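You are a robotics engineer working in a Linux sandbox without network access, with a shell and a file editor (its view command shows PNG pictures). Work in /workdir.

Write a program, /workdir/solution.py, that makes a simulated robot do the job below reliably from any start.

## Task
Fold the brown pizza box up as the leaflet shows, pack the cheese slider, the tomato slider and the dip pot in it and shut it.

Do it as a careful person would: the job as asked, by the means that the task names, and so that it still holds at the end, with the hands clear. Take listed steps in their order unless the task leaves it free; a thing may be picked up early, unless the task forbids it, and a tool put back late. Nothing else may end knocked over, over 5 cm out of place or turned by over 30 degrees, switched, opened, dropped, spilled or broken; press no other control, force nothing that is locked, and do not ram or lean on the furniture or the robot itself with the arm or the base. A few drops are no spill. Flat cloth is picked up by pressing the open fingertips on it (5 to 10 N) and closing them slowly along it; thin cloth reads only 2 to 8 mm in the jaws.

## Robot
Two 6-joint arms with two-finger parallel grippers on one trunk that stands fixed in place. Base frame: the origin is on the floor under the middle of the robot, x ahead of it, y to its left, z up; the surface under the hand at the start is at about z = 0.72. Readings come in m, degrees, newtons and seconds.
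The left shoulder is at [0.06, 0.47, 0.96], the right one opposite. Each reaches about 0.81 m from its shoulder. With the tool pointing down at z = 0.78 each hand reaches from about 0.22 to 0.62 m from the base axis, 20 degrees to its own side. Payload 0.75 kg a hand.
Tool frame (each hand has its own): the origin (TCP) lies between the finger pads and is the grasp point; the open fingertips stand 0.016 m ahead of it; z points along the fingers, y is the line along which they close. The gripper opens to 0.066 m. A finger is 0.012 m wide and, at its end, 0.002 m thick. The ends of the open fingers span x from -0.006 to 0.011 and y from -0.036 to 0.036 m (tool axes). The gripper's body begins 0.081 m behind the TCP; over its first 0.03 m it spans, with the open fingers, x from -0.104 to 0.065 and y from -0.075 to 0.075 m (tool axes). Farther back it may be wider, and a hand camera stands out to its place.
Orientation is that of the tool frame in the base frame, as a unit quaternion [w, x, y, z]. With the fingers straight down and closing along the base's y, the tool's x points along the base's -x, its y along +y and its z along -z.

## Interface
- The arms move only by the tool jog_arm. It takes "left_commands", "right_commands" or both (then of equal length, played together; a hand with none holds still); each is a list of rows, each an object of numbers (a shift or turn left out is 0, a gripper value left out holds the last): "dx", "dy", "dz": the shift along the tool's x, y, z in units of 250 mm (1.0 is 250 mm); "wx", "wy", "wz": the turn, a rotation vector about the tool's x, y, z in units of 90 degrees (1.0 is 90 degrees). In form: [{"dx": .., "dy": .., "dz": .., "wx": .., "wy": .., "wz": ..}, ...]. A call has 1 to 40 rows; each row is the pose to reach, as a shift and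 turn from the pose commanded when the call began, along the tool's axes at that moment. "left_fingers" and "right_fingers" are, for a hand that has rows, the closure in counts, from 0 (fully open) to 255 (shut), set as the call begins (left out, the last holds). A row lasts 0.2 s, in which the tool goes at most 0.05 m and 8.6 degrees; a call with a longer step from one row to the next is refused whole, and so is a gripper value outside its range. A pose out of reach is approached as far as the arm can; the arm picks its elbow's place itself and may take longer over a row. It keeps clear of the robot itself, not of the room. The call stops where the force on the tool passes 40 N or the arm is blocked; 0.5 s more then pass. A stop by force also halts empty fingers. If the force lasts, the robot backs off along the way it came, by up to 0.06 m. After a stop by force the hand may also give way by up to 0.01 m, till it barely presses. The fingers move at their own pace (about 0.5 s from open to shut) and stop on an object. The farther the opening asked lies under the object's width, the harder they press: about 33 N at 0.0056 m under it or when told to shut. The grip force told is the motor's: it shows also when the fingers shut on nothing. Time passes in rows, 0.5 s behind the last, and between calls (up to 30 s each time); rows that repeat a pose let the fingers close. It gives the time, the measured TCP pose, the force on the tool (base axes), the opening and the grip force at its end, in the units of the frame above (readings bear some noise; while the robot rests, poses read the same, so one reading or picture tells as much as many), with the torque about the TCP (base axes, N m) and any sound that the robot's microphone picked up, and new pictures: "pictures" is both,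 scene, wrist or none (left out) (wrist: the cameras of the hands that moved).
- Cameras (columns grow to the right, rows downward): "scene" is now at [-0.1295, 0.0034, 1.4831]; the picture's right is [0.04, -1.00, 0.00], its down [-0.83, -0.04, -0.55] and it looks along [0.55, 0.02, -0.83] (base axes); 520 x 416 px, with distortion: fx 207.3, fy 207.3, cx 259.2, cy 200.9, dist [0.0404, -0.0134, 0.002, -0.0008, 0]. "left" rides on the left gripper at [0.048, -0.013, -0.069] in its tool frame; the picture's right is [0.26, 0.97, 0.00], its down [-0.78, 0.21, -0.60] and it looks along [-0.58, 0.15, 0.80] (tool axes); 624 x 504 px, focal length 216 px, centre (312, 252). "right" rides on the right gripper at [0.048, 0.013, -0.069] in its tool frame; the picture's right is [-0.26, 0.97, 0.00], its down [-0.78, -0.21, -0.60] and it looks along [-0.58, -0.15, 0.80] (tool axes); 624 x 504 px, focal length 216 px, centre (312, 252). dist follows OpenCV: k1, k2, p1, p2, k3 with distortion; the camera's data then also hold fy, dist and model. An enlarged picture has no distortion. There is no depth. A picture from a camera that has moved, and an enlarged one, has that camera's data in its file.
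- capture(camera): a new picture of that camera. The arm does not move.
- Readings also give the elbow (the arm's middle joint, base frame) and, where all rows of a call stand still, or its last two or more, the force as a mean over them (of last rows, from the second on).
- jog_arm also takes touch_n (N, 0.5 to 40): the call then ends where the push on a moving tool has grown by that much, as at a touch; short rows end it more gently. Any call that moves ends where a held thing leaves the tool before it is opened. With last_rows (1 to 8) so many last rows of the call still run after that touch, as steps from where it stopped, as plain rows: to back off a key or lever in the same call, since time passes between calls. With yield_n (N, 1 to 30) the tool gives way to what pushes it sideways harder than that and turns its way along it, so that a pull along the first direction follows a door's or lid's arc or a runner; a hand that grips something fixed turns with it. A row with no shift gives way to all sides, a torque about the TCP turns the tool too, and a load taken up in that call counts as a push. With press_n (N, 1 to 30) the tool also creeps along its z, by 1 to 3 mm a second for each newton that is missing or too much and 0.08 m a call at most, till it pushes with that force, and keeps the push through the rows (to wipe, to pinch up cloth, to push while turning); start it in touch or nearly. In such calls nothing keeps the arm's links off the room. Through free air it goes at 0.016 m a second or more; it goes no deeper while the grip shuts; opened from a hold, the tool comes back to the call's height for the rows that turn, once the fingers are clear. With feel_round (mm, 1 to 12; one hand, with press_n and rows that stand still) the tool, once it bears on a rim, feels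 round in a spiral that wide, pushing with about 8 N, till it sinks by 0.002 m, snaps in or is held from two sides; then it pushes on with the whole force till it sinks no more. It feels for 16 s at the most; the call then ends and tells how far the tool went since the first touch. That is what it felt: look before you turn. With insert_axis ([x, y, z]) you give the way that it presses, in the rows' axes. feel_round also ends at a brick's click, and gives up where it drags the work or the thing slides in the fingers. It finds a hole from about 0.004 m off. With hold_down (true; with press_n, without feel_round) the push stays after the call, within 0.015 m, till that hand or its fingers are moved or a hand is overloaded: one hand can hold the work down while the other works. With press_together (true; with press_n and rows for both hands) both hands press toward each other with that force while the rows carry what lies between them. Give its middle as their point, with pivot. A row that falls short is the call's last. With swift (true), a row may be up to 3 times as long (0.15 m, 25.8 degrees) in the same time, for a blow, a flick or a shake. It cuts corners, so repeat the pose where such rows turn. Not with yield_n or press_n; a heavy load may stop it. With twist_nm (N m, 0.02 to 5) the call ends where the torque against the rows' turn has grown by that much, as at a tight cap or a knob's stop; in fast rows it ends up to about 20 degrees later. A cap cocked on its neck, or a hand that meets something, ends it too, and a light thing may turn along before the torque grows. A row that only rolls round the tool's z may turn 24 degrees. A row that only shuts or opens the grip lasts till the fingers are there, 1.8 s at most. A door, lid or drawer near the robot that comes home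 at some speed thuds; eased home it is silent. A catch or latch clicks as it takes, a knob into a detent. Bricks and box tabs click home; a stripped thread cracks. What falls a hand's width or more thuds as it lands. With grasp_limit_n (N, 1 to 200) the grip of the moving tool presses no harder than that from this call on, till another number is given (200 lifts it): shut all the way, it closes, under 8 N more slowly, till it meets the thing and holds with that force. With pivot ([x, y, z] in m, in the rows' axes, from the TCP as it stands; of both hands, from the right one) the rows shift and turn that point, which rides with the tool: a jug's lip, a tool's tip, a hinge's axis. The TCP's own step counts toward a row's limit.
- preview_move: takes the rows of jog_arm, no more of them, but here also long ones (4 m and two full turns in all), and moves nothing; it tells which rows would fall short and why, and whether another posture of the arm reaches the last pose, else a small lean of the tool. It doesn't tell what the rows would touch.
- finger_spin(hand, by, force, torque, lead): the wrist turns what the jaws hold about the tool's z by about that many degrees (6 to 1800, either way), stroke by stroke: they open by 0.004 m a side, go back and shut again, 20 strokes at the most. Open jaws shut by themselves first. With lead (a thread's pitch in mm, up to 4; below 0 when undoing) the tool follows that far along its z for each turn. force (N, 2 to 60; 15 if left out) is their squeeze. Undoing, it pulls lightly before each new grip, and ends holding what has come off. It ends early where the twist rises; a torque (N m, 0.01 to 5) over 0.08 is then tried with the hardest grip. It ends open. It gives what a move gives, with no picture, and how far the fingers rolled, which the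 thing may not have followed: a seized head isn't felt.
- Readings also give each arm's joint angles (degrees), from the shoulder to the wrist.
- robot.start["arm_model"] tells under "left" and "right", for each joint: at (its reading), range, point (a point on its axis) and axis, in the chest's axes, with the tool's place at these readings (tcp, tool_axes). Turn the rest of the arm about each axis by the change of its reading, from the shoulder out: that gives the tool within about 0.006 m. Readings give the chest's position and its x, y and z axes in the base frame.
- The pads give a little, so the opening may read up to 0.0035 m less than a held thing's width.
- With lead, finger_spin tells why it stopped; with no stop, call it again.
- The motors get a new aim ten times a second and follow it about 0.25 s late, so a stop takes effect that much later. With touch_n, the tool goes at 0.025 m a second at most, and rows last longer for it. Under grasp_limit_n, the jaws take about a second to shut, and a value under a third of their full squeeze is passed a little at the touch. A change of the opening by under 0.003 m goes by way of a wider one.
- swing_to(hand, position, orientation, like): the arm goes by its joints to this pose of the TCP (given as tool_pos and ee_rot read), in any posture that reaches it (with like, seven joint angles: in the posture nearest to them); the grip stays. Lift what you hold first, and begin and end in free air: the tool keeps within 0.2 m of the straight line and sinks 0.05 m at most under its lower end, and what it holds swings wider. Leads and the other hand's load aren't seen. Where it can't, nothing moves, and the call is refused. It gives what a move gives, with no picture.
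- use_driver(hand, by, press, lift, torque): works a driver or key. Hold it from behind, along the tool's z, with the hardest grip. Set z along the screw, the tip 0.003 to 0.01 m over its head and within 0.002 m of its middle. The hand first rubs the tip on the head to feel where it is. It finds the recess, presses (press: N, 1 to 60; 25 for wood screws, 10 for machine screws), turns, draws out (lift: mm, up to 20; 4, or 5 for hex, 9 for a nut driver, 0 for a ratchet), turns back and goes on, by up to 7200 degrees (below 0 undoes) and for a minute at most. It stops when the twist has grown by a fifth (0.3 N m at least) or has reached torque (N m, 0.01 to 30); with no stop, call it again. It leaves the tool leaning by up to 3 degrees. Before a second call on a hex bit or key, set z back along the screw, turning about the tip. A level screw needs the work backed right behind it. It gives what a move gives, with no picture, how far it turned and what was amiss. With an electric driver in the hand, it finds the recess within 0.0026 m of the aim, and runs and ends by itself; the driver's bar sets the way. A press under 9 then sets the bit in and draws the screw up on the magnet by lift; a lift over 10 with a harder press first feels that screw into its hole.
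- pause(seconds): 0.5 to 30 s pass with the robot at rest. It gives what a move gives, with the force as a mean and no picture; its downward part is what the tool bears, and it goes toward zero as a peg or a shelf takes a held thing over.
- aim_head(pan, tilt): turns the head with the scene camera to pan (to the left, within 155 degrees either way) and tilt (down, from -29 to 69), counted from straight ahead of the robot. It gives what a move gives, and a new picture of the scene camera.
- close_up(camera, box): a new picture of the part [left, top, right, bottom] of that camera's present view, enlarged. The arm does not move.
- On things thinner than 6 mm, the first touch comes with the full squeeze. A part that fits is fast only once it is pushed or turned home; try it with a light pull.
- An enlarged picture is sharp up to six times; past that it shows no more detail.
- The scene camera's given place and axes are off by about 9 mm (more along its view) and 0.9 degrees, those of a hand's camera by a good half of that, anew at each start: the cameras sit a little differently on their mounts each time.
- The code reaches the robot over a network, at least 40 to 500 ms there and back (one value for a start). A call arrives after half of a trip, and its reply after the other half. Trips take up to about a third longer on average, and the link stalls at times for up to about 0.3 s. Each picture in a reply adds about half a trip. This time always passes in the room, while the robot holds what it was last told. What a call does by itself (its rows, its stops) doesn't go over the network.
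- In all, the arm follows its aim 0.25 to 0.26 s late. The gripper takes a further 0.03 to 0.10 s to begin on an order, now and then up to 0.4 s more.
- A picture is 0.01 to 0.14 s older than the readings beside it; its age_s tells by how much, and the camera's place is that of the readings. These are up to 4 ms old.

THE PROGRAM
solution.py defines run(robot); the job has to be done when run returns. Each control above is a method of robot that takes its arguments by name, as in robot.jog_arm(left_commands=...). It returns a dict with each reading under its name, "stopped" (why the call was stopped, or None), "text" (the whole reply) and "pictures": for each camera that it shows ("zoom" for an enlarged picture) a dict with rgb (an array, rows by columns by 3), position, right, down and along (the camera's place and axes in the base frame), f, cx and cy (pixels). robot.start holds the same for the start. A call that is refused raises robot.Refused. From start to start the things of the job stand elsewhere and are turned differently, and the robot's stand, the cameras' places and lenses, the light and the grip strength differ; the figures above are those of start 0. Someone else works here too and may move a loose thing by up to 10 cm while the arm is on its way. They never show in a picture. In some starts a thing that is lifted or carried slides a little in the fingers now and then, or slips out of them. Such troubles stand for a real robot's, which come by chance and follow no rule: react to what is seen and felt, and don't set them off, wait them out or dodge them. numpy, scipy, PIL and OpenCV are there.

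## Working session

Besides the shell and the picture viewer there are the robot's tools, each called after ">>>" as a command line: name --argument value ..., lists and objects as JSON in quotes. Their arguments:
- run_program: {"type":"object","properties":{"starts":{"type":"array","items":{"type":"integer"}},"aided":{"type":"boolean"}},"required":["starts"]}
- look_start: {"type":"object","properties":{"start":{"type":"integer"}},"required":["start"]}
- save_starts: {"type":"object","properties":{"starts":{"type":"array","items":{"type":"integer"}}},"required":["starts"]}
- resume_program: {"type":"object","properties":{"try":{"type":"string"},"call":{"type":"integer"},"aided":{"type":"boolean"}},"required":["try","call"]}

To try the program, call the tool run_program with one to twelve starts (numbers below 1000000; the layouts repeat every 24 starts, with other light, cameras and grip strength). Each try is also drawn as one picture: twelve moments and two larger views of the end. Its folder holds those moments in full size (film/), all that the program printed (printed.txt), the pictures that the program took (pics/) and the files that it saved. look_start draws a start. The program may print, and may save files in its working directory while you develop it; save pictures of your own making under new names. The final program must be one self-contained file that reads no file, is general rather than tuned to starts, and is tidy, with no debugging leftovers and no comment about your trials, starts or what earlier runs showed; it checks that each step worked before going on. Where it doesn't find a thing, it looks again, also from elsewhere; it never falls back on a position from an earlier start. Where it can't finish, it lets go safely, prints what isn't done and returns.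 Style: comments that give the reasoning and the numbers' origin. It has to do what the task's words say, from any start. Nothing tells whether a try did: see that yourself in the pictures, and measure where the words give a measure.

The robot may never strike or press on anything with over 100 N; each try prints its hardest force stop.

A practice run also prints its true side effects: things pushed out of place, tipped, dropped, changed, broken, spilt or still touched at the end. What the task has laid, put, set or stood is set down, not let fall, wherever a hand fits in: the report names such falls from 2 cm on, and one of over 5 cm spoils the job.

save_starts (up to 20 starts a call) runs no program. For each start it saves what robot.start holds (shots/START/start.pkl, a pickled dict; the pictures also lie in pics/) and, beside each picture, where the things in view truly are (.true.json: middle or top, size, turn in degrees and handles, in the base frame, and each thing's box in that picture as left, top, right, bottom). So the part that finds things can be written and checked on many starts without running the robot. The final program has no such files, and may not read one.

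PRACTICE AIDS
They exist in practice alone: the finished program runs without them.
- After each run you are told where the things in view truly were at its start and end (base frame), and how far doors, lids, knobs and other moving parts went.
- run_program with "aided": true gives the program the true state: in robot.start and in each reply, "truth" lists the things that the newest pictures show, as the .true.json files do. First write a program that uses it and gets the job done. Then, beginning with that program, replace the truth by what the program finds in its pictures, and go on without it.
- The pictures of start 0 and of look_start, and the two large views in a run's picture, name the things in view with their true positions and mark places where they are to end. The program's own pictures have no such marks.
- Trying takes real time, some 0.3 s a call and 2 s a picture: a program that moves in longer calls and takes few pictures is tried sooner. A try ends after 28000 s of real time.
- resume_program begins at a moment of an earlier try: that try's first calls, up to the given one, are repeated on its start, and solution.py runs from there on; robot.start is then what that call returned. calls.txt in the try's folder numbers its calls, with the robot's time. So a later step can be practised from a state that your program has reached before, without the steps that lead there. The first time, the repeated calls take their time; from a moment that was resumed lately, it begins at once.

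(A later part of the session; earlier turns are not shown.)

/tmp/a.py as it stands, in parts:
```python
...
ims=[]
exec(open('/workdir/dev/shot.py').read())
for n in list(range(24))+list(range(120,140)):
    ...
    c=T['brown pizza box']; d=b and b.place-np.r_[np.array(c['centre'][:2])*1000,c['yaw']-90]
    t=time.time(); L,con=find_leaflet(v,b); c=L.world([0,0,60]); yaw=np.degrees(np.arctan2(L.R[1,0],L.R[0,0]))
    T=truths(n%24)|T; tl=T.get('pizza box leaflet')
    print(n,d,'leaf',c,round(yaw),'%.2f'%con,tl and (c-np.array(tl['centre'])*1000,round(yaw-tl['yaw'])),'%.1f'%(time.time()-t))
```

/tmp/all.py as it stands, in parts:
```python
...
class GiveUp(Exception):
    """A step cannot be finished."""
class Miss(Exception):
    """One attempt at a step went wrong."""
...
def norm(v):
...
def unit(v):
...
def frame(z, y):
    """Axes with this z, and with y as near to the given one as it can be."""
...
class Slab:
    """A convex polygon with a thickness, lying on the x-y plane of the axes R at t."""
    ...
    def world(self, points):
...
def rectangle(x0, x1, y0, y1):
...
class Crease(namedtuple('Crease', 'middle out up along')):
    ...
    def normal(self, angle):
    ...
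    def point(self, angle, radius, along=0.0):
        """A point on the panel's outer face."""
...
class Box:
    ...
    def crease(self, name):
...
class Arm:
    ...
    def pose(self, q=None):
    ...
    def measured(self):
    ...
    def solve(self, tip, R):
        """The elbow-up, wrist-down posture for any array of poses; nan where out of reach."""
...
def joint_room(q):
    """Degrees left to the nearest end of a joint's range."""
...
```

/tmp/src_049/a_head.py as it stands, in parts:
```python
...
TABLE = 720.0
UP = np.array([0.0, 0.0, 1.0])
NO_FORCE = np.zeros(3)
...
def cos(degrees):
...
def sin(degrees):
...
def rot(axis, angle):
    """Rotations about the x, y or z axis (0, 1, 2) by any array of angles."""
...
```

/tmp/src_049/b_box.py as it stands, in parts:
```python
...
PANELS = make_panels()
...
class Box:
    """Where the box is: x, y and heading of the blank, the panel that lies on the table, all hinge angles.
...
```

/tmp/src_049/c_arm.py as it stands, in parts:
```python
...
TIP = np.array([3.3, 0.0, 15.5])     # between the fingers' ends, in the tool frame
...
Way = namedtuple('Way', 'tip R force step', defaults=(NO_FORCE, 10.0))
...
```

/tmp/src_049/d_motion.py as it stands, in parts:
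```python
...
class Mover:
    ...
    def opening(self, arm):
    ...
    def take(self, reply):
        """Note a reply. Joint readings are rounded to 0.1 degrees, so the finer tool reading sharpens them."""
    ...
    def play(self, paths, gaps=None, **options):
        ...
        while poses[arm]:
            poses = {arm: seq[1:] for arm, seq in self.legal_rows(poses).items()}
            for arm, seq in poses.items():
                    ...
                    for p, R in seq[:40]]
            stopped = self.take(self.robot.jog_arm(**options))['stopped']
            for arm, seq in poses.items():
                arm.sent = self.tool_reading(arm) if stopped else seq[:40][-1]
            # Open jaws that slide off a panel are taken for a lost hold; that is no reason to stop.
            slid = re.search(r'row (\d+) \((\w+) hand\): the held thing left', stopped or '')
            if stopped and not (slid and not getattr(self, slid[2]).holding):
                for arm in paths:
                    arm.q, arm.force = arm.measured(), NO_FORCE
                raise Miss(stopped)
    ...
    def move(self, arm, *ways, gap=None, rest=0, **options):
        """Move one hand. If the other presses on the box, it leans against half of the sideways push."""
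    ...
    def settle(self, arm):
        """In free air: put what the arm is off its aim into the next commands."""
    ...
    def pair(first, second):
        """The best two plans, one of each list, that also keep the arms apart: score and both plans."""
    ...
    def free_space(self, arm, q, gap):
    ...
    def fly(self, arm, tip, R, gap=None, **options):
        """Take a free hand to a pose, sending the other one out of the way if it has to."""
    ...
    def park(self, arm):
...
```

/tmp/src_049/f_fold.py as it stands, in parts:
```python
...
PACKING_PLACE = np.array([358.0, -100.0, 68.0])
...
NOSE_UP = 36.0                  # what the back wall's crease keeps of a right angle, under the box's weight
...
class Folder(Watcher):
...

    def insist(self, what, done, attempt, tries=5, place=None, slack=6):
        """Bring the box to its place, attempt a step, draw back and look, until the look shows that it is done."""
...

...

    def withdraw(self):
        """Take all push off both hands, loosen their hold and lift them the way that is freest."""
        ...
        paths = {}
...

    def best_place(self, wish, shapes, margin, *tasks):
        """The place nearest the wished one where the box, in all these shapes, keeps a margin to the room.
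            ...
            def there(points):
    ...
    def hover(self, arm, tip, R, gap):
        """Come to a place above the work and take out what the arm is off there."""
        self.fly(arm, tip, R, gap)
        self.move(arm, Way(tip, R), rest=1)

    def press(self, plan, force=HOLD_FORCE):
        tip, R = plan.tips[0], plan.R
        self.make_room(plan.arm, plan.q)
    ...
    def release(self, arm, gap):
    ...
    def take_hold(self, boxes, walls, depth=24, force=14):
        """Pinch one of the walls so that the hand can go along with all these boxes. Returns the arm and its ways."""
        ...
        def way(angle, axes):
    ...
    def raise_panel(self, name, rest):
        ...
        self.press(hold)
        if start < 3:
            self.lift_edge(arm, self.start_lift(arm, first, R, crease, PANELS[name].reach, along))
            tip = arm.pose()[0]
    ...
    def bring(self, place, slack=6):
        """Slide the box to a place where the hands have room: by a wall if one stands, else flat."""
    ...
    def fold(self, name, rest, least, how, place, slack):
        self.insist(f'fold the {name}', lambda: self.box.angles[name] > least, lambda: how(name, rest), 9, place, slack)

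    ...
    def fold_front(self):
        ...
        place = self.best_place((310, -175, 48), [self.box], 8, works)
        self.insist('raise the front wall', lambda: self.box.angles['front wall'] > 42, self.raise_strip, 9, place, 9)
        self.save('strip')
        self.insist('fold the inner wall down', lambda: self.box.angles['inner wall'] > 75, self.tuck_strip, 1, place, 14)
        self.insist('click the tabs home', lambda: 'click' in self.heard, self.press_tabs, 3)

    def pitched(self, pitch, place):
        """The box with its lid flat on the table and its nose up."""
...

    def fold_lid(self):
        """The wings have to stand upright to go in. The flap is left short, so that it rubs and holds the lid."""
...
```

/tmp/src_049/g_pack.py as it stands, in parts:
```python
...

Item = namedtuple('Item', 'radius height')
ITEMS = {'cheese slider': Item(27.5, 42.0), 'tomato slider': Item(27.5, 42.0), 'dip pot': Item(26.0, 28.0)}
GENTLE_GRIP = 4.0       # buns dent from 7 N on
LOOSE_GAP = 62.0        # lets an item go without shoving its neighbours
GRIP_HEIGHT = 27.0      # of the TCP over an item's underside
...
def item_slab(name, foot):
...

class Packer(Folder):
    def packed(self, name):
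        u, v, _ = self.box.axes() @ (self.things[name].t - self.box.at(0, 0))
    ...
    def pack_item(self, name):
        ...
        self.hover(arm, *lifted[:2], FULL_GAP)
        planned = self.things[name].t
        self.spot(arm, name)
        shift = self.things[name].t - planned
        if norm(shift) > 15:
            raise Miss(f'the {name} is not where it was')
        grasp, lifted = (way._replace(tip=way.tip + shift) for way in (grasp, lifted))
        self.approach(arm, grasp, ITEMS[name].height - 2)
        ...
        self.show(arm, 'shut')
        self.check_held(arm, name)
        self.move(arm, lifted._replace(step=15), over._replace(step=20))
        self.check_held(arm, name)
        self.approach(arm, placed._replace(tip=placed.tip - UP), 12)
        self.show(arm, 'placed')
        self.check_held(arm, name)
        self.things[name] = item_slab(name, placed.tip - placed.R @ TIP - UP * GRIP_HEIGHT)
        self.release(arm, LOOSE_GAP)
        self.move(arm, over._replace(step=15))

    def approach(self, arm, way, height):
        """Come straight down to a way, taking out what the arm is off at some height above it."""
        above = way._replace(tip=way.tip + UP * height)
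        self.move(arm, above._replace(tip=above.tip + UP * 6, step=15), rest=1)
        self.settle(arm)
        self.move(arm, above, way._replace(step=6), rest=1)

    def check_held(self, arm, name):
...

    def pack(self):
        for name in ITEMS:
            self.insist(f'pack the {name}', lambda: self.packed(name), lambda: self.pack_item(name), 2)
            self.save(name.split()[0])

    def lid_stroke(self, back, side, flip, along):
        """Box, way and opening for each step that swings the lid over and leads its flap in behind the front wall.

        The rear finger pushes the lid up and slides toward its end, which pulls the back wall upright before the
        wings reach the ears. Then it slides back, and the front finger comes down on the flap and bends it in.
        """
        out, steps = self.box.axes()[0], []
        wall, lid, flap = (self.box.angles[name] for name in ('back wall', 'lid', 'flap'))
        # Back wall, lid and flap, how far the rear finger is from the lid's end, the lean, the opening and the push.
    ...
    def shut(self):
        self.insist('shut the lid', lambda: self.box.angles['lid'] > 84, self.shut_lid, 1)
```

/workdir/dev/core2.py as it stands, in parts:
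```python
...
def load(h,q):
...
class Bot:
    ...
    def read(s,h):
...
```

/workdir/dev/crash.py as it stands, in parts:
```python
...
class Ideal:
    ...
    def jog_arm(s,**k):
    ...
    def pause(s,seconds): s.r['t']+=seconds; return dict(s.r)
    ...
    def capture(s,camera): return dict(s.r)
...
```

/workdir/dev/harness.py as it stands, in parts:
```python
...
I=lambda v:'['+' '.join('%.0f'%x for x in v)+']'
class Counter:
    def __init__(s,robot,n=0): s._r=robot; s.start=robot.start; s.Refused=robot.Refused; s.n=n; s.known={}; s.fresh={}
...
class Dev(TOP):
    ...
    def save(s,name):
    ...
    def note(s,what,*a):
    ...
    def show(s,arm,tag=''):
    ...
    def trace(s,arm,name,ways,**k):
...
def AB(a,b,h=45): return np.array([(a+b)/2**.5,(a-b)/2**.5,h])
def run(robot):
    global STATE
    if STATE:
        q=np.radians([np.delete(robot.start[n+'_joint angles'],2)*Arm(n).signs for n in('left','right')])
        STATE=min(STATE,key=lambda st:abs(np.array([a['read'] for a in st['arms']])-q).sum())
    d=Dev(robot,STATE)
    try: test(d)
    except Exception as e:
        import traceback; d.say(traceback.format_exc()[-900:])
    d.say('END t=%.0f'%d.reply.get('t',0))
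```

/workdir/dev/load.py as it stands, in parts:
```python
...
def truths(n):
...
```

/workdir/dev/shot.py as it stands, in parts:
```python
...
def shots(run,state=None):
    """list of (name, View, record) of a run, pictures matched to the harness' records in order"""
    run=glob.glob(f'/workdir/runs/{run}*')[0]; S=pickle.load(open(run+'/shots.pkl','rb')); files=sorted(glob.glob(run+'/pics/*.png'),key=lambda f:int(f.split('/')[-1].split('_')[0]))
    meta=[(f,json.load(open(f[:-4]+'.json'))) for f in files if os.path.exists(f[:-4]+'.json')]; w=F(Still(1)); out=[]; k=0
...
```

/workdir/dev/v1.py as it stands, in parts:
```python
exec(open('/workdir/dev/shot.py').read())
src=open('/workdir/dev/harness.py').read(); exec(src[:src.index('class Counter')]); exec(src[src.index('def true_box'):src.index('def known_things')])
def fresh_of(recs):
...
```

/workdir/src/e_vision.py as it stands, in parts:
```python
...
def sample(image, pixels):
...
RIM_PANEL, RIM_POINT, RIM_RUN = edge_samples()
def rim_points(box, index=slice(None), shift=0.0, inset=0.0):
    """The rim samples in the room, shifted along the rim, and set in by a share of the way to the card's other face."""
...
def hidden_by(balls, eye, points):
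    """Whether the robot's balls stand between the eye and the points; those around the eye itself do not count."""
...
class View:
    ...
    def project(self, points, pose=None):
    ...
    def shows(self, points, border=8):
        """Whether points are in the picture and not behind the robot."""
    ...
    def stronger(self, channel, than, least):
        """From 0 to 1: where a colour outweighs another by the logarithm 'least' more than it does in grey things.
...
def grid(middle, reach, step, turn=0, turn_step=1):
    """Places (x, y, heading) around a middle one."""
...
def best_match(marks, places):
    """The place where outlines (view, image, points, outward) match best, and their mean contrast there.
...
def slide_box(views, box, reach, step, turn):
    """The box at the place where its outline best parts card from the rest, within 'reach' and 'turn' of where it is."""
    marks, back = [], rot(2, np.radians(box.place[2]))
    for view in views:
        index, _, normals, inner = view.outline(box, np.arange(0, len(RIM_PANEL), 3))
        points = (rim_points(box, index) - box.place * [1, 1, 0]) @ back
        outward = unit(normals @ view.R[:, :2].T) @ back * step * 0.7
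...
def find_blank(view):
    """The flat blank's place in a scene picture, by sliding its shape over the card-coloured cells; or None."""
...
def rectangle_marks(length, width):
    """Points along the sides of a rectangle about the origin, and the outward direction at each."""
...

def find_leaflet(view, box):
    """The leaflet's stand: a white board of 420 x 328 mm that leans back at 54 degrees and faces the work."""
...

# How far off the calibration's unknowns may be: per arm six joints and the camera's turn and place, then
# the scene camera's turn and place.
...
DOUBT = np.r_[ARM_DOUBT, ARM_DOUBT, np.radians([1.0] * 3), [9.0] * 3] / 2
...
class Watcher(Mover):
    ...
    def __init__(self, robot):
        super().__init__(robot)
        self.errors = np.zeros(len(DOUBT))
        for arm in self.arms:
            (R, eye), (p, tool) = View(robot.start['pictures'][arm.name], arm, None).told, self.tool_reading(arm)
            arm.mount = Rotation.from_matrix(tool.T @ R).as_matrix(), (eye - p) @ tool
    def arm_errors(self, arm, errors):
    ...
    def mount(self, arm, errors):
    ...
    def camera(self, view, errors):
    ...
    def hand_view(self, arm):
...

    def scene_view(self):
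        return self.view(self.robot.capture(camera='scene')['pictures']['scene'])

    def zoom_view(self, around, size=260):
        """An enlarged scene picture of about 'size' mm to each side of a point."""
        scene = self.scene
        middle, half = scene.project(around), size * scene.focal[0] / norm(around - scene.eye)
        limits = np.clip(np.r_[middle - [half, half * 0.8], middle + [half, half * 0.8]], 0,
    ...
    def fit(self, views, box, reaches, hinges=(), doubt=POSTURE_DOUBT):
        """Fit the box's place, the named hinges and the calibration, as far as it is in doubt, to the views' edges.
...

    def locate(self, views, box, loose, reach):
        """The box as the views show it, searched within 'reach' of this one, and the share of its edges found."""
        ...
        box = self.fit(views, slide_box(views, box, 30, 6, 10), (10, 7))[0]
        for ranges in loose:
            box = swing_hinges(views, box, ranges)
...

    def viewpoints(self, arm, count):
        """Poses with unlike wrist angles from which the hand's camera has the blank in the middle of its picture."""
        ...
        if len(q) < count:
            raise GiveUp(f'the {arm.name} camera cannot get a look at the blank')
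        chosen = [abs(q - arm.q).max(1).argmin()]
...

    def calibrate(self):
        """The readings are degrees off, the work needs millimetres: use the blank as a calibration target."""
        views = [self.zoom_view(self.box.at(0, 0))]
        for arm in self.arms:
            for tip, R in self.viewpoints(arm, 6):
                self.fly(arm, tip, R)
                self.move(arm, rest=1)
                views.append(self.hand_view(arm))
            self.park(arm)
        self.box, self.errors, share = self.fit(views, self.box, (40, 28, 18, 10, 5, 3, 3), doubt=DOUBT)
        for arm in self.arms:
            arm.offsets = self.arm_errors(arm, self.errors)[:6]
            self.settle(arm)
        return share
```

```bash
cd /workdir && export OMP_NUM_THREADS=1 && python3 - <<'E'
p='src/e_vision.py'; s=open(p).read()
a=s.index("def find_leaflet"); b=s.index("# How far off the calibration")
s=s[:a]+'''def find_leaflet(views, box):
    """The leaflet's stand: a white board of 420 x 328 mm that leans back at 54 degrees and faces the work."""
    points, outward = rectangle_marks(420, 328)
    lean, middle = rot(0, np.radians(54)), UP * (TABLE + 164 * sin(54))
    places = grid([450, 0, 0], 650, 20, 180, 5)
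    toward = (box.place - places)[:, :2]
    places = places[(np.sum(unit(toward) * np.c_[sin(places[:, 2]), -cos(places[:, 2])], axis=1) > 0.75)
                    & (abs(norm(toward) - 400) < 200) & (places[:, 0] > 200)]
    for step, blot in ((16, 17), (7, 5), (3, 1)):       # at first the print is blotted out
        whites = [np.log(cv2.morphologyEx(view.rgb.min(-1), cv2.MORPH_CLOSE, np.ones((blot, blot))) + 20) / 0.2
                  + np.where(view.grey > 70, 0, np.nan) for view in views]
        place, contrast = best_match([(view, white, points @ lean.T + middle, outward @ lean.T * step)
                               for view, white in zip(views, whites)], places)
        places = grid(place, 2.5 * step, step / 2.5, step / 2, step / 10)
    R = rot(2, np.radians(place[2])) @ lean
    return Slab(rectangle(-210, 210, -200, 164), 60, R, place * [1, 1, 0] + middle - R[:, 2] * 60), contrast


'''+s[b:]
open(p,'w').write(s)
E
sed -i 's/find_leaflet(v,b)/find_leaflet([v],b)/' /tmp/a.py; python3 /tmp/a.py | cut -c1-120 | cut -d']' -f2- | awk '{print}' | cut -c6-90 | paste - - ; cat > /tmp/b.py <<'E'
exec(open('/workdir/dev/shot.py').read())
src=open('/workdir/dev/harness.py').read(); exec(src[:src.index('class Counter')])
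for run in sorted(glob.glob('runs/*/state_cal.pkl')):
    run=run.split('/')[1]
    try: w,S=shots(run+'/..'+'/'+run) 
    except Exception as e: print(run,e); continue
    st=pickle.load(open(f'runs/{run}/state_cal.pkl','rb')); w.errors=st['more']['errors']; views=[v for _,v,r in S if r['n']<=st['n']]
    for v in views: v.R,v.eye=w.camera(v,w.errors)
    t=time.time(); L,con=find_leaflet(views,Box(*st['box'])); c=L.world([0,0,60]); yaw=np.degrees(np.arctan2(L.R[1,0],L.R[0,0])); tl=truths(int(run.split('start')[1])%24).get('pizza box leaflet')
    print(run,len(views),c,round(yaw),'%.2f'%con,tl and (c-np.array(tl['centre'])*1000,round(yaw-tl['yaw'])),st['more'].get('off'),'%.1f'%(time.time()-t))
E
sed -i "s#run=glob.glob(f'/workdir/runs/{run}\*')\[0\]#run=(glob.glob(f'/workdir/runs/{run}') or glob.glob(f'/workdir/runs/{run}*'))[0]#" dev/shot.py; sed -i "s#shots(run+'/..'+'/'+run)#shots(run)#" /tmp/b.py; python3 /tmp/b.py
```

```text
 [ 456.4 -527.2  852.7] -136 0.71 (array([15.4,  8.8, -0.3]), 2) 0.5	 [ 370.  -492.8  852.7] -135 0.44 (array([-37. ,  17.2,  -0.3]), -4) 0.5
 [ 500.  -444.4  852.7] -138 0.63 None 0.6	 [ 493.6 -450.   852.7] -133 0.69 None 0.5
 [ 500.8 -490.   852.7] -139 0.70 (array([ 6.8,  9. , -0.3]), 1) 0.6	 [ 506.4 -460.   852.7] -144 0.54 None 0.6
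 [ 480.8 -584.4  852.7] -139 0.68 None 0.5	 [ 442.8 -507.2  852.7] -132 0.58 (array([12.8,  3.8, -0.3]), 1) 0.6
 [ 523.6 -473.6  852.7] -139 0.68 (array([ 6.6, -4.6, -0.3]), 0) 0.5	 [ 454.4 -542.8  852.7] -134 0.56 (array([  1.4, -13.8,  -0.3]), -2) 0.6
 [ 570.  -482.8  852.7] -136 0.69 None 0.5	 [ 444.4 -532.   852.7] -135 0.54 None 0.8
 [ 480.8 -516.4  852.7] -133 0.60 (array([-1.2, -2.4, -0.3]), -1) 0.6	 [ 515.6 -463.6  852.7] -141 0.54 None 0.6
 [ 517.2 -479.2  852.7] -132 0.62 (array([ -1.8, -27.2,  -0.3]), 0) 0.6	 [ 543.6 -470.8  852.7] -133 0.61 None 0.6
 [ 529.2 -500.   852.7] -135 0.59 None 0.7	 [ 470.  -532.8  852.7] -134 0.60 (array([-3. , 11.2, -0.3]), -2) 0.5
 [ 500.  -460.   852.7] -136 0.65 (array([  5. , -17. ,  -0.3]), -1) 0.6	 [ 471.6 -558.   852.7] -138 0.60 None 0.6
 [ 430.  -530.8  852.7] -142 0.64 (array([-19. ,   7.2,  -0.3]), -1) 0.5	 [ 456.4 -543.6  852.7] -138 0.55 None 0.5
 [ 447.2 -512.8  852.7] -143 0.57 (array([ 5.2, 14.2, -0.3]), 0) 0.6	 [ 434.4 -497.2  852.7] -137 0.66 (array([ 6.4, 15.8, -0.3]), 0) 0.6
 [ 431.6 -520.8  852.7] -136 0.69 (array([-9.4, 15.2, -0.3]), 2) 0.5	 [ 403.6 -500.8  852.7] -131 0.65 (array([-3.4,  9.2, -0.3]), 0) 0.5
 [ 502.8 -452.8  852.7] -138 0.65 None 0.7	 [ 503.6 -479.2  852.7] -136 0.62 (array([-4.4, -9.2, -0.3]), -2) 0.7
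 [ 469.2 -503.6  852.7] -139 0.66 (array([-24.8,  -4.6,  -0.3]), 1) 0.7	 [ 497.2 -472.8  852.7] -143 0.59 None 0.8
 [ 500.8 -586.4  852.7] -136 0.57 None 0.7	 [ 422.  -526.4  852.7] -132 0.59 (array([ -8. , -15.4,  -0.3]), 1) 0.7
 [ 516.4 -470.   852.7] -139 0.78 (array([-0.6, -1. , -0.3]), 0) 0.8	 [ 485.6 -520.8  852.7] -133 0.55 (array([32.6,  8.2, -0.3]), -1) 0.8
 [ 543.6 -485.6  852.7] -137 0.54 None 0.8	 [ 460.  -544.4  852.7] -134 0.60 None 0.7
 [ 474.8 -500.4  852.7] -137 0.45 (array([-7.2, 13.6, -0.3]), -5) 0.8	 [ 520.  -462.8  852.7] -142 0.52 None 0.9
 [ 513.6 -460.   852.7] -133 0.72 (array([-5.4, -8. , -0.3]), -1) 0.8	 [ 533.6 -445.6  852.7] -131 0.69 None 0.8
 [ 526.4 -463.6  852.7] -136 0.68 None 0.9	 [ 467.2 -536.4  852.7] -131 0.69 (array([-5.8,  7.6, -0.3]), 1) 0.7
 [ 500.  -474.4  852.7] -135 0.54 (array([  5. , -30.4,  -0.3]), 0) 0.7	 [ 447.2 -540.   852.7] -138 0.69 None 0.8
011_start5 [Errno 2] No such file or directory: '/workdir/runs/011_start5/shots.pkl'
022_start1 14 [ 412.8 -506.4  852.7] -130 0.77 (array([ 5.8,  3.6, -0.3]), 1) None 4.9
037_start1 14 [ 412.8 -506.4  852.7] -130 0.78 (array([ 5.8,  3.6, -0.3]), 1) [1.6 6.2 0.4] 5.0
037_start11 14 [ 448.4 -522.8  852.7] -134 0.75 None [2.9 4.9 0.8] 5.1
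037_start20 14 [ 452.  -540.   852.7] -141 0.77 (array([ 3. , -2. , -0.3]), 0) [-2.3  0.4 -0.3] 5.1
```

```bash
cd /workdir && export OMP_NUM_THREADS=1 && cp -r src /tmp/src_050 && python3 - <<'E'
p='src/e_vision.py'; s=open(p).read()
def rep(a,b,n=1):
    global s
    assert s.count(a)>=1,a
    s=s.replace(a,b)
rep('''        place, contrast = best_match([(view, white, points @ lean.T + middle, outward @ lean.T * step)
                               for view, white in zip(views, whites)], places)
''','''        place, _ = best_match([(view, white, points @ lean.T + middle, outward @ lean.T * step)
                               for view, white in zip(views, whites)], places)
''')
rep("middle - R[:, 2] * 60), contrast\n","middle - R[:, 2] * 60)\n")
rep('''# How far off the calibration's unknowns''','''def find_tray(view, near):
    """The steel tray of 100 x 270 mm, by the fine lines of its rim."""
    points, outward = rectangle_marks(104, 274)
    xx, _, yy = view.structure
    mark = view, np.sqrt(xx + yy) / 0.08, points + UP * (TABLE + 7), outward * 5
    place, _ = best_match([mark], grid([*near[:2], 0], 90, 6, 90, 3))
    place, _ = best_match([mark], grid(place, 6, 2, 3, 1))
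    return Slab(rectangle(-50, 50, -135, 135), 9, rot(2, np.radians(place[2])), np.r_[place[:2], TABLE])


def loose_hinges(panel):
    """The hinges that work on a panel may have bent, in the order to search them, and the angles to try."""
    if panel == 'front wall':
        return [{'front wall': range(0, 100, 5), 'wall top': range(0, 95, 6)}]
    if panel == 'lid':
        return [{'back wall': range(35, 96, 6), 'lid': range(0, 95, 5)}, {'flap': range(40, 112, 4)}]
    ears = [name for name in PANELS if PANELS[name].parent == panel and 'ear' in name]
    return ([{panel: range(-20 if 'ear' in panel else 0, 112, 3)}] if panel else []) + [
        {ear: range(-21, 6, 3)} for ear in ears]


# How far off the calibration's unknowns''')
rep('''    def locate(self, views, box, loose, reach):''','''    def locate(self, views, box, panel, reach):''')
rep('''        for view in views:
            view.R, view.eye = self.camera(view, self.errors)
        if reach > 30:''','''        for view in views:
            view.R, view.eye = self.camera(view, self.errors)
        if reach > 30:''')
rep('''        for ranges in loose:''','''        for ranges in loose_hinges(panel):''')
a=s.index("    def viewpoints(")
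s=s[:a]+'''    def lookout(self, arm, panel):
        """A pose from which the hand's camera sees the box, and the arm hides little from the scene camera."""
        n, some = 1200, np.arange(0, len(RIM_PANEL), 13)
        points = rim_points(self.box, some)
        weights = 1.0 + 6 * (np.array(list(PANELS))[RIM_PANEL[some]] == panel)
        z = unit(self.rng.uniform([-1, -1, -1.4], [1, 1, -0.9], (n, 3)))
        q = arm.solve(np.average(points, 0, weights) - z * self.rng.uniform(170, 290, (n, 1)),
                      frame(z, self.rng.normal(size=(n, 3))))
        q = q[joint_room(q) > 8]
        q = q[self.free_space(arm, q, arm.gap) > 40]
        if not len(q):
            raise Miss(f'the {arm.name} camera has no free view')
        tips, R = arm.pose(q)
        d = (points - (tips + R @ (arm.mount[1] - TIP))[:, None]) @ R @ arm.mount[0]
        # The fingers fill the lower part of the picture.
        seen = (abs(d[..., 0]) < 1.25 * d[..., 2]) & (abs(d[..., 1] + 0.63 * d[..., 2]) < 0.46 * d[..., 2])
        balls = arm.balls(q)
        score = (seen - 1.5 * hidden_by(balls, self.scene.eye, points)) @ weights / weights.sum()
        for slab in self.things.values():
            score -= 0.3 * hidden_by(balls, self.scene.eye, slab.t[None])[:, 0] * (slab.t[2] < TABLE + 10)
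        return arm.pose(q[(score - 0.08 * abs(q - arm.q).max(1)).argmax()])

    def look_around(self, panel=None):
        """Pictures of the box from both hands and from above."""
        for arm in self.arms:
            try:
                self.fly(arm, *self.lookout(arm, panel))
            except Miss as miss:
                print(f'Looking from where the hand is: {miss}')
        return [self.zoom_view(), *map(self.hand_view, self.arms)]

    def look(self, panel=None, before=None):
        """Find the box again after work on a panel: near where it should be, else anywhere within reach of that."""
        guesses = [self.box] + [before] * (before not in (None, self.box))
        guesses += [Box(box.place, 'lid' if box.ground == 'base' else 'base', box.angles)
                    for box in guesses if panel == 'back wall']
        for least in (0.55, 0.5, 0.4):
            views = self.look_around(panel)
            found = [self.locate(views, box, panel, 30) for box in guesses[:4 if panel == 'back wall' else 1]]
            if max(share for _, share in found) < 0.62:
                found += [self.locate(views, box, panel, 210) for box in guesses]
            box, share = max(found, key=lambda pair: pair[1])
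            self.note('look', box, [share for _, share in found])
            if share > least:
                self.box = box
                return
        raise GiveUp('the box is not to be made out in the pictures')

    def check_place(self):
        """Someone may have moved the box since the last look."""
        moved = slide_box([self.zoom_view()], self.box, 110, 10, 0)
        self.note('check', moved.place - self.box.place)
        if norm(moved.place - self.box.place) > 15:
            raise Miss('the box has been moved')

'''+s[a:]
rep('''    def zoom_view(self, around, size=260):
        """An enlarged scene picture of about 'size' mm to each side of a point."""
        scene = self.scene
''','''    def zoom_view(self, around=None, size=290):
        """An enlarged scene picture of about 'size' mm to each side of a point, or of the box."""
        scene = self.scene
        if around is None:
            points = rim_points(self.box)
            around = points[points[:, 0] > 200].mean(0)         # the robot's plate hides the rest
''')
a=s.index("    def calibrate(")
s=s[:a]+'''    def calibrate(self):
        """The readings are degrees off, the work needs millimetres: use the blank as a calibration target."""
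        views = []
        for arm in self.arms:
            for tip, R in self.viewpoints(arm, 6):
                self.fly(arm, tip, R)
                self.move(arm, rest=1)
                views.append(self.hand_view(arm))
            self.park(arm)
        views.append(self.zoom_view())
        box, errors, share = self.fit(views, self.box, (40, 28, 18, 10, 5, 3, 3), doubt=DOUBT)
        self.note('calibration', share, [round(self.fit([v], box, (3,))[2],2) for v in []])
        if share < 0.6:
            raise Miss('the pictures of the blank do not agree')
        self.box, self.errors, self.things['leaflet'] = box, errors, find_leaflet(views[::2], box)
        self.scene.R, self.scene.eye = self.camera(self.scene, errors)
        for arm in self.arms:
            arm.offsets = self.arm_errors(arm, errors)[:6]
            self.settle(arm)

    def find_bearings(self):
        """Find the blank and calibrate on it. If that fails, look again with the hands out of the way."""
        self.scene = self.view(self.robot.start['pictures']['scene'])
        for _ in range(4):
            self.box = find_blank(self.scene)
            try:
                if self.box is None:
                    raise Miss('the blank is not in view')
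                self.things['leaflet'] = find_leaflet([self.scene], self.box)
                return self.calibrate()
            except Miss as miss:
                print(f'Looking again: {miss}')
            for arm in self.arms:
                self.park(arm)
            self.scene = self.view(self.robot.capture(camera='scene')['pictures']['scene'])
        raise GiveUp('could not find the flat box')

'''
rep("self.note('calibration', share, [round(self.fit([v], box, (3,))[2],2) for v in []])","self.note('calibration', share)")
rep('''    def scene_view(self):
        return self.view(self.robot.capture(camera='scene')['pictures']['scene'])

''','')
rep('''            raise GiveUp(f'the {arm.name} camera cannot get a look at the blank')''','''            raise Miss(f'the {arm.name} camera cannot get a look at the blank')''')
rep('''        self.errors = np.zeros(len(DOUBT))
''','''        self.errors = np.zeros(len(DOUBT))
        self.scene = None
''')
open(p,'w').write(s)

p='src/d_motion.py'; s=open(p).read()
rep('''            stopped = self.take(self.robot.jog_arm(**options))['stopped']
''','''            try:
                stopped = self.take(self.robot.jog_arm(**options))['stopped']
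            except self.robot.Refused as refusal:
                for arm in paths:
                    arm.force = NO_FORCE
                    arm.q = arm.measured()
                raise Miss(str(refusal)) from refusal
''')
open(p,'w').write(s)

p='src/f_fold.py'; s=open(p).read()
a=s.index("    def insist("); b=s.index("    def withdraw(")
s=s[:a]+'''    def insist(self, what, done, action, panel, tries, place=None, slack=6):
        """Bring the box to its place and attempt a step at a panel, until the look after it shows that it is done."""
        for _ in range(tries):
            if done():
                return
            if place is not None:
                self.bring(place, slack)
            self.attempt(what, action, panel)
        if not done():
            raise GiveUp(f'could not {what}')

    def attempt(self, what, action, panel=None):
        before = self.box
        for step in (action, self.withdraw):
            try:
                step()
            except Miss as miss:
                self.note('miss', what, miss)
                print(f'Trouble on the way to {what}: {miss}')
        self.look(panel, before)

'''+s[b:]
rep('''        self.fly(arm, tip, R, gap)
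        self.move(arm, Way(tip, R), rest=1)
''','''        self.fly(arm, tip, R, gap)
        self.move(arm, Way(tip, R), rest=1)
        if not self.other(arm).force.any():
            self.check_place()
''')
rep("lambda: how(name, rest), 9, place, slack)","lambda: how(name, rest), name, 9,\n                    place, slack)")
rep("self.raise_strip, 9, place, 9)","self.raise_strip,\n                    'front wall', 9, place, 9)")
rep("self.tuck_strip, 1, place, 14)","self.tuck_strip,\n                    'front wall', 2, place, 14)")
rep("self.press_tabs, 3)","self.press_tabs, None, 3)")
rep("        if start < 3:\n","        if start < 8:\n")
a=s.index("    def pitched("); b=s.index("    def fold_lid(")
s=s[:a]+'''    def pitched(self, pitch, place, bend=0.0):
        """The box with its nose up. Its lid lies flat on the table once the pitch has passed the crease's bend."""
        return Box(place, 'lid', self.box.angles | {'back wall': max(pitch, bend)}, max(bend - pitch, 0))

    def rock_up(self):
        """Fold the back wall by tipping the rest of the box up about its crease.

        The box stays nose up, as far as the crease keeps its bend. So it can slide on over the things in
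        front of it, which brings its lid out from under the robot's plate, flat and in reach.
        """
        start, bend, peak = self.box.place, self.box.angles['back wall'], 97
        end = self.best_place((500, -20, 45), [self.pitched(NOSE_UP - 5, start)], 12)
        pitches = np.r_[np.linspace(bend * (self.box.ground == 'lid'), peak, 13), np.linspace(peak, NOSE_UP, 7)[1:]]
        shares = np.interp(np.maximum.accumulate(pitches) - pitches[0], [0, 20, 45, peak], [0, 0.5, 0.95, 1])
        boxes = [self.pitched(pitch, start + (end - start) * share, bend) for pitch, share in zip(pitches, shares)]
        arm, ways = self.take_hold(boxes, ['front wall'], 38, 200)
        self.box = boxes[-1]
        self.trace(arm, ('back wall', 'lid', 'back ear+', 'side+', 'side-', 'front wall', 'inner wall'), ways[:13])
        self.take(self.robot.pause(seconds=10))
        self.move(arm, *ways[13:-1])
        self.release(arm, 32)
        self.move(arm, ways[-1])

    def fold_back(self):
        self.insist('fold the back wall', lambda: self.box.ground == 'lid' and self.box.angles['back wall'] > 25,
                    self.rock_up, 'back wall', 4)

'''+s[b:]
s+='''
    def stand(self):
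        self.insist('put the box on its base', lambda: self.box.ground == 'base', self.rock_down, 'back wall', 4)

'''
open(p,'w').write(s)

p='src/g_pack.py'; s=open(p).read()
a=s.index("Item = namedtuple"); b=s.index("GENTLE_GRIP")
s=s[:a]+'''# The items' shapes as circles (radius, height), measured in pictures, and the colours that show them:
# a slider has far more red than blue, the pot's lid far more red than green.
Item = namedtuple('Item', 'radius height circles colour')
SLIDER = Item(27.5, 42.0, ((25, 2), (27, 10), (27.5, 27), (22, 36), (10, 41)), (0, 2, 0.85))
POT = Item(26.0, 28.0, ((26, 28),), (0, 1, 0.6))
ITEMS = {'cheese slider': SLIDER, 'tomato slider': SLIDER, 'dip pot': POT}
FLOOR = TABLE + 3.5     # the tray's and the box's alike
'''+s[b:]
rep('''class Packer(Folder):
''','''def silhouette(item, foot, eye, step):
    """Points on an item's outline, seen from the eye, and outward steps there."""
    around = np.c_[cos(np.arange(0, 360, 10)), sin(np.arange(0, 360, 10))]
    cloud = np.concatenate([np.c_[around * radius, np.full(36, FLOOR + height)] for radius, height in item.circles])
    outward = around @ frame(foot - eye, np.array([0.0, 1, 0]))[:, :2].T
    return cloud[(cloud @ outward.T).argmax(0)], outward * step


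def find_item(views, item, foot, reach, taken=()):
    """Where such an item stands, within reach of 'foot' and not at a place taken; None if none shows."""
    images = [view.stronger(*item.colour) for view in views]
    for reach, step in ((reach, 7), (9, 1.5), (2, 0.5)):
        places = grid([*foot[:2], 0], reach, step)
        for other in taken:
            places = places[norm(places[:, :2] - other[:2]) > (48 if step > 2 else 0)]
        place, contrast = best_match([(view, image, *silhouette(item, foot, view.eye, step + 1.5))
                                      for view, image in zip(views, images)], places)
        foot = np.r_[place[:2], FLOOR]
        NOTES.append(round(contrast, 2))
        if step > 2 and contrast < 0.3:
            return None
    return foot


NOTES = []


class Packer(Folder):
    def survey(self):
        """Find the three items, wherever they are. Of the two sliders, the tomato one shows more red."""
        middle = np.array([520.0, 0.0, FLOOR])
        for tries in range(3):
            views = [self.zoom_view(middle, 430)] + [self.hand_view(arm) for arm in self.arms if tries]
            feet = []
            for item in (POT, SLIDER, SLIDER):
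                foot = find_item(views, item, middle, 400, feet)
                feet += [] if foot is None else [foot]
            if len(feet) == 3:
                break
            self.look_around()
        else:
            raise GiveUp('the sliders and the dip pot are not all to be seen')
        red, body = views[0].stronger(*POT.colour), grid([0, 0, 18], 27, 1.5)
        feet[1:] = sorted(feet[1:], key=lambda foot: sample(red, views[0].project(foot + body)).mean())
        self.note('survey', feet, [sample(red, views[0].project(foot + body)).mean() for foot in feet])
        for name, foot in zip(('dip pot', 'cheese slider', 'tomato slider'), feet):
            self.things[name] = item_slab(name, foot)
        if not any(map(self.packed, ITEMS)):
            self.things['tray'] = find_tray(views[0], np.mean(feet, axis=0))

    def spot(self, arm, name):
        """From close above, the hand's own camera tells best where its fingers will meet the item."""
        foot = find_item([self.hand_view(arm)], ITEMS[name], self.things[name].t, 14)
        self.note('spot', name, foot)
        if foot is None:
            raise Miss(f'the {name} is not where it was')
        return foot

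''')
rep('''        planned = self.things[name].t
        self.spot(arm, name)
        shift = self.things[name].t - planned
        if norm(shift) > 15:
            raise Miss(f'the {name} is not where it was')
''','''        shift = self.spot(arm, name) - self.things[name].t
''')
a=s.index("        self.check_held(arm, name)\n        self.move(arm, lifted._replace"); b=s.index("    def approach(")
s=s[:a]+'''        self.check_held(arm, name)
        try:
            self.move(arm, lifted._replace(step=15), over._replace(step=20))
            self.check_held(arm, name)
            self.check_place()
            self.approach(arm, placed._replace(tip=placed.tip - UP), 12)
            self.show(arm, 'placed')
        except Miss:
            if self.opening(arm) > ITEMS[name].radius:      # still held: put it back rather than let it fall
                tip, R = arm.pose()
                self.move(arm, Way(np.r_[tip[:2], lifted.tip[2]], R), lifted._replace(step=20), grasp)
            raise
        self.things[name] = item_slab(name, placed.tip - placed.R @ TIP - UP * GRIP_HEIGHT)
        self.release(arm, LOOSE_GAP)
        self.move(arm, over._replace(step=15))

'''+s[b:]
a=s.index("    def pack(self)"); b=s.index("    def lid_stroke(")
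s=s[:a]+'''    def pack(self):
        """Each time all three are looked for anew: one may have been moved, or have slipped out on the way."""
        for _ in range(8):
            self.bring(self.best_place(PACKING_PLACE, [self.box], 12), 35)
            self.survey()
            names = [name for name in ITEMS if not self.packed(name)]
            if not names:
                return
            self.attempt(f'pack the {names[0]}', lambda: self.pack_item(names[0]))
            self.save(names[0].split()[0])
        raise GiveUp(f'could not pack the {names[0]}')

'''+s[b:]
rep("self.shut_lid, 1)","self.shut_lid, 'lid', 3)")
s+='''

'''
open(p,'w').write(s)
open('src/z_run.py','w').write('''def run(robot):
    worker = Packer(robot)
    steps = [('find the box', worker.find_bearings), ('find what goes into it', worker.survey),
             ('fold the sides up', worker.fold_sides), ('fold the ears in', worker.fold_ears),
             ('fold the front wall up and over', worker.fold_front), ('fold the back wall up', worker.fold_back),
             ('fold the wings and the flap in', worker.fold_lid), ('put the box on its base', worker.stand),
             ('pack the sliders and the dip pot', worker.pack), ('shut the lid', worker.shut)]
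    try:
        while steps:
            steps[0][1]()
            steps.pop(0)
        print('The box is folded, packed and shut.')
    except (GiveUp, Miss) as trouble:
        print(f'Stopped: {trouble}. Not done: {"; ".join(what for what, _ in steps)}.')
    finally:
        worker.stand_clear()
''')
E
python3 - <<'E'
p='/workdir/src/f_fold.py'; s=open(p).read()
s=s.replace('''    def best_place(self''','''    def stand_clear(self):
        for step in (self.withdraw, lambda: self.park(self.left), lambda: self.park(self.right)):
            try:
                step()
            except Miss as miss:
                print(f'Trouble in drawing back: {miss}')

    def best_place(self''')
open(p,'w').write(s)
E
```

```text
(no output)
```

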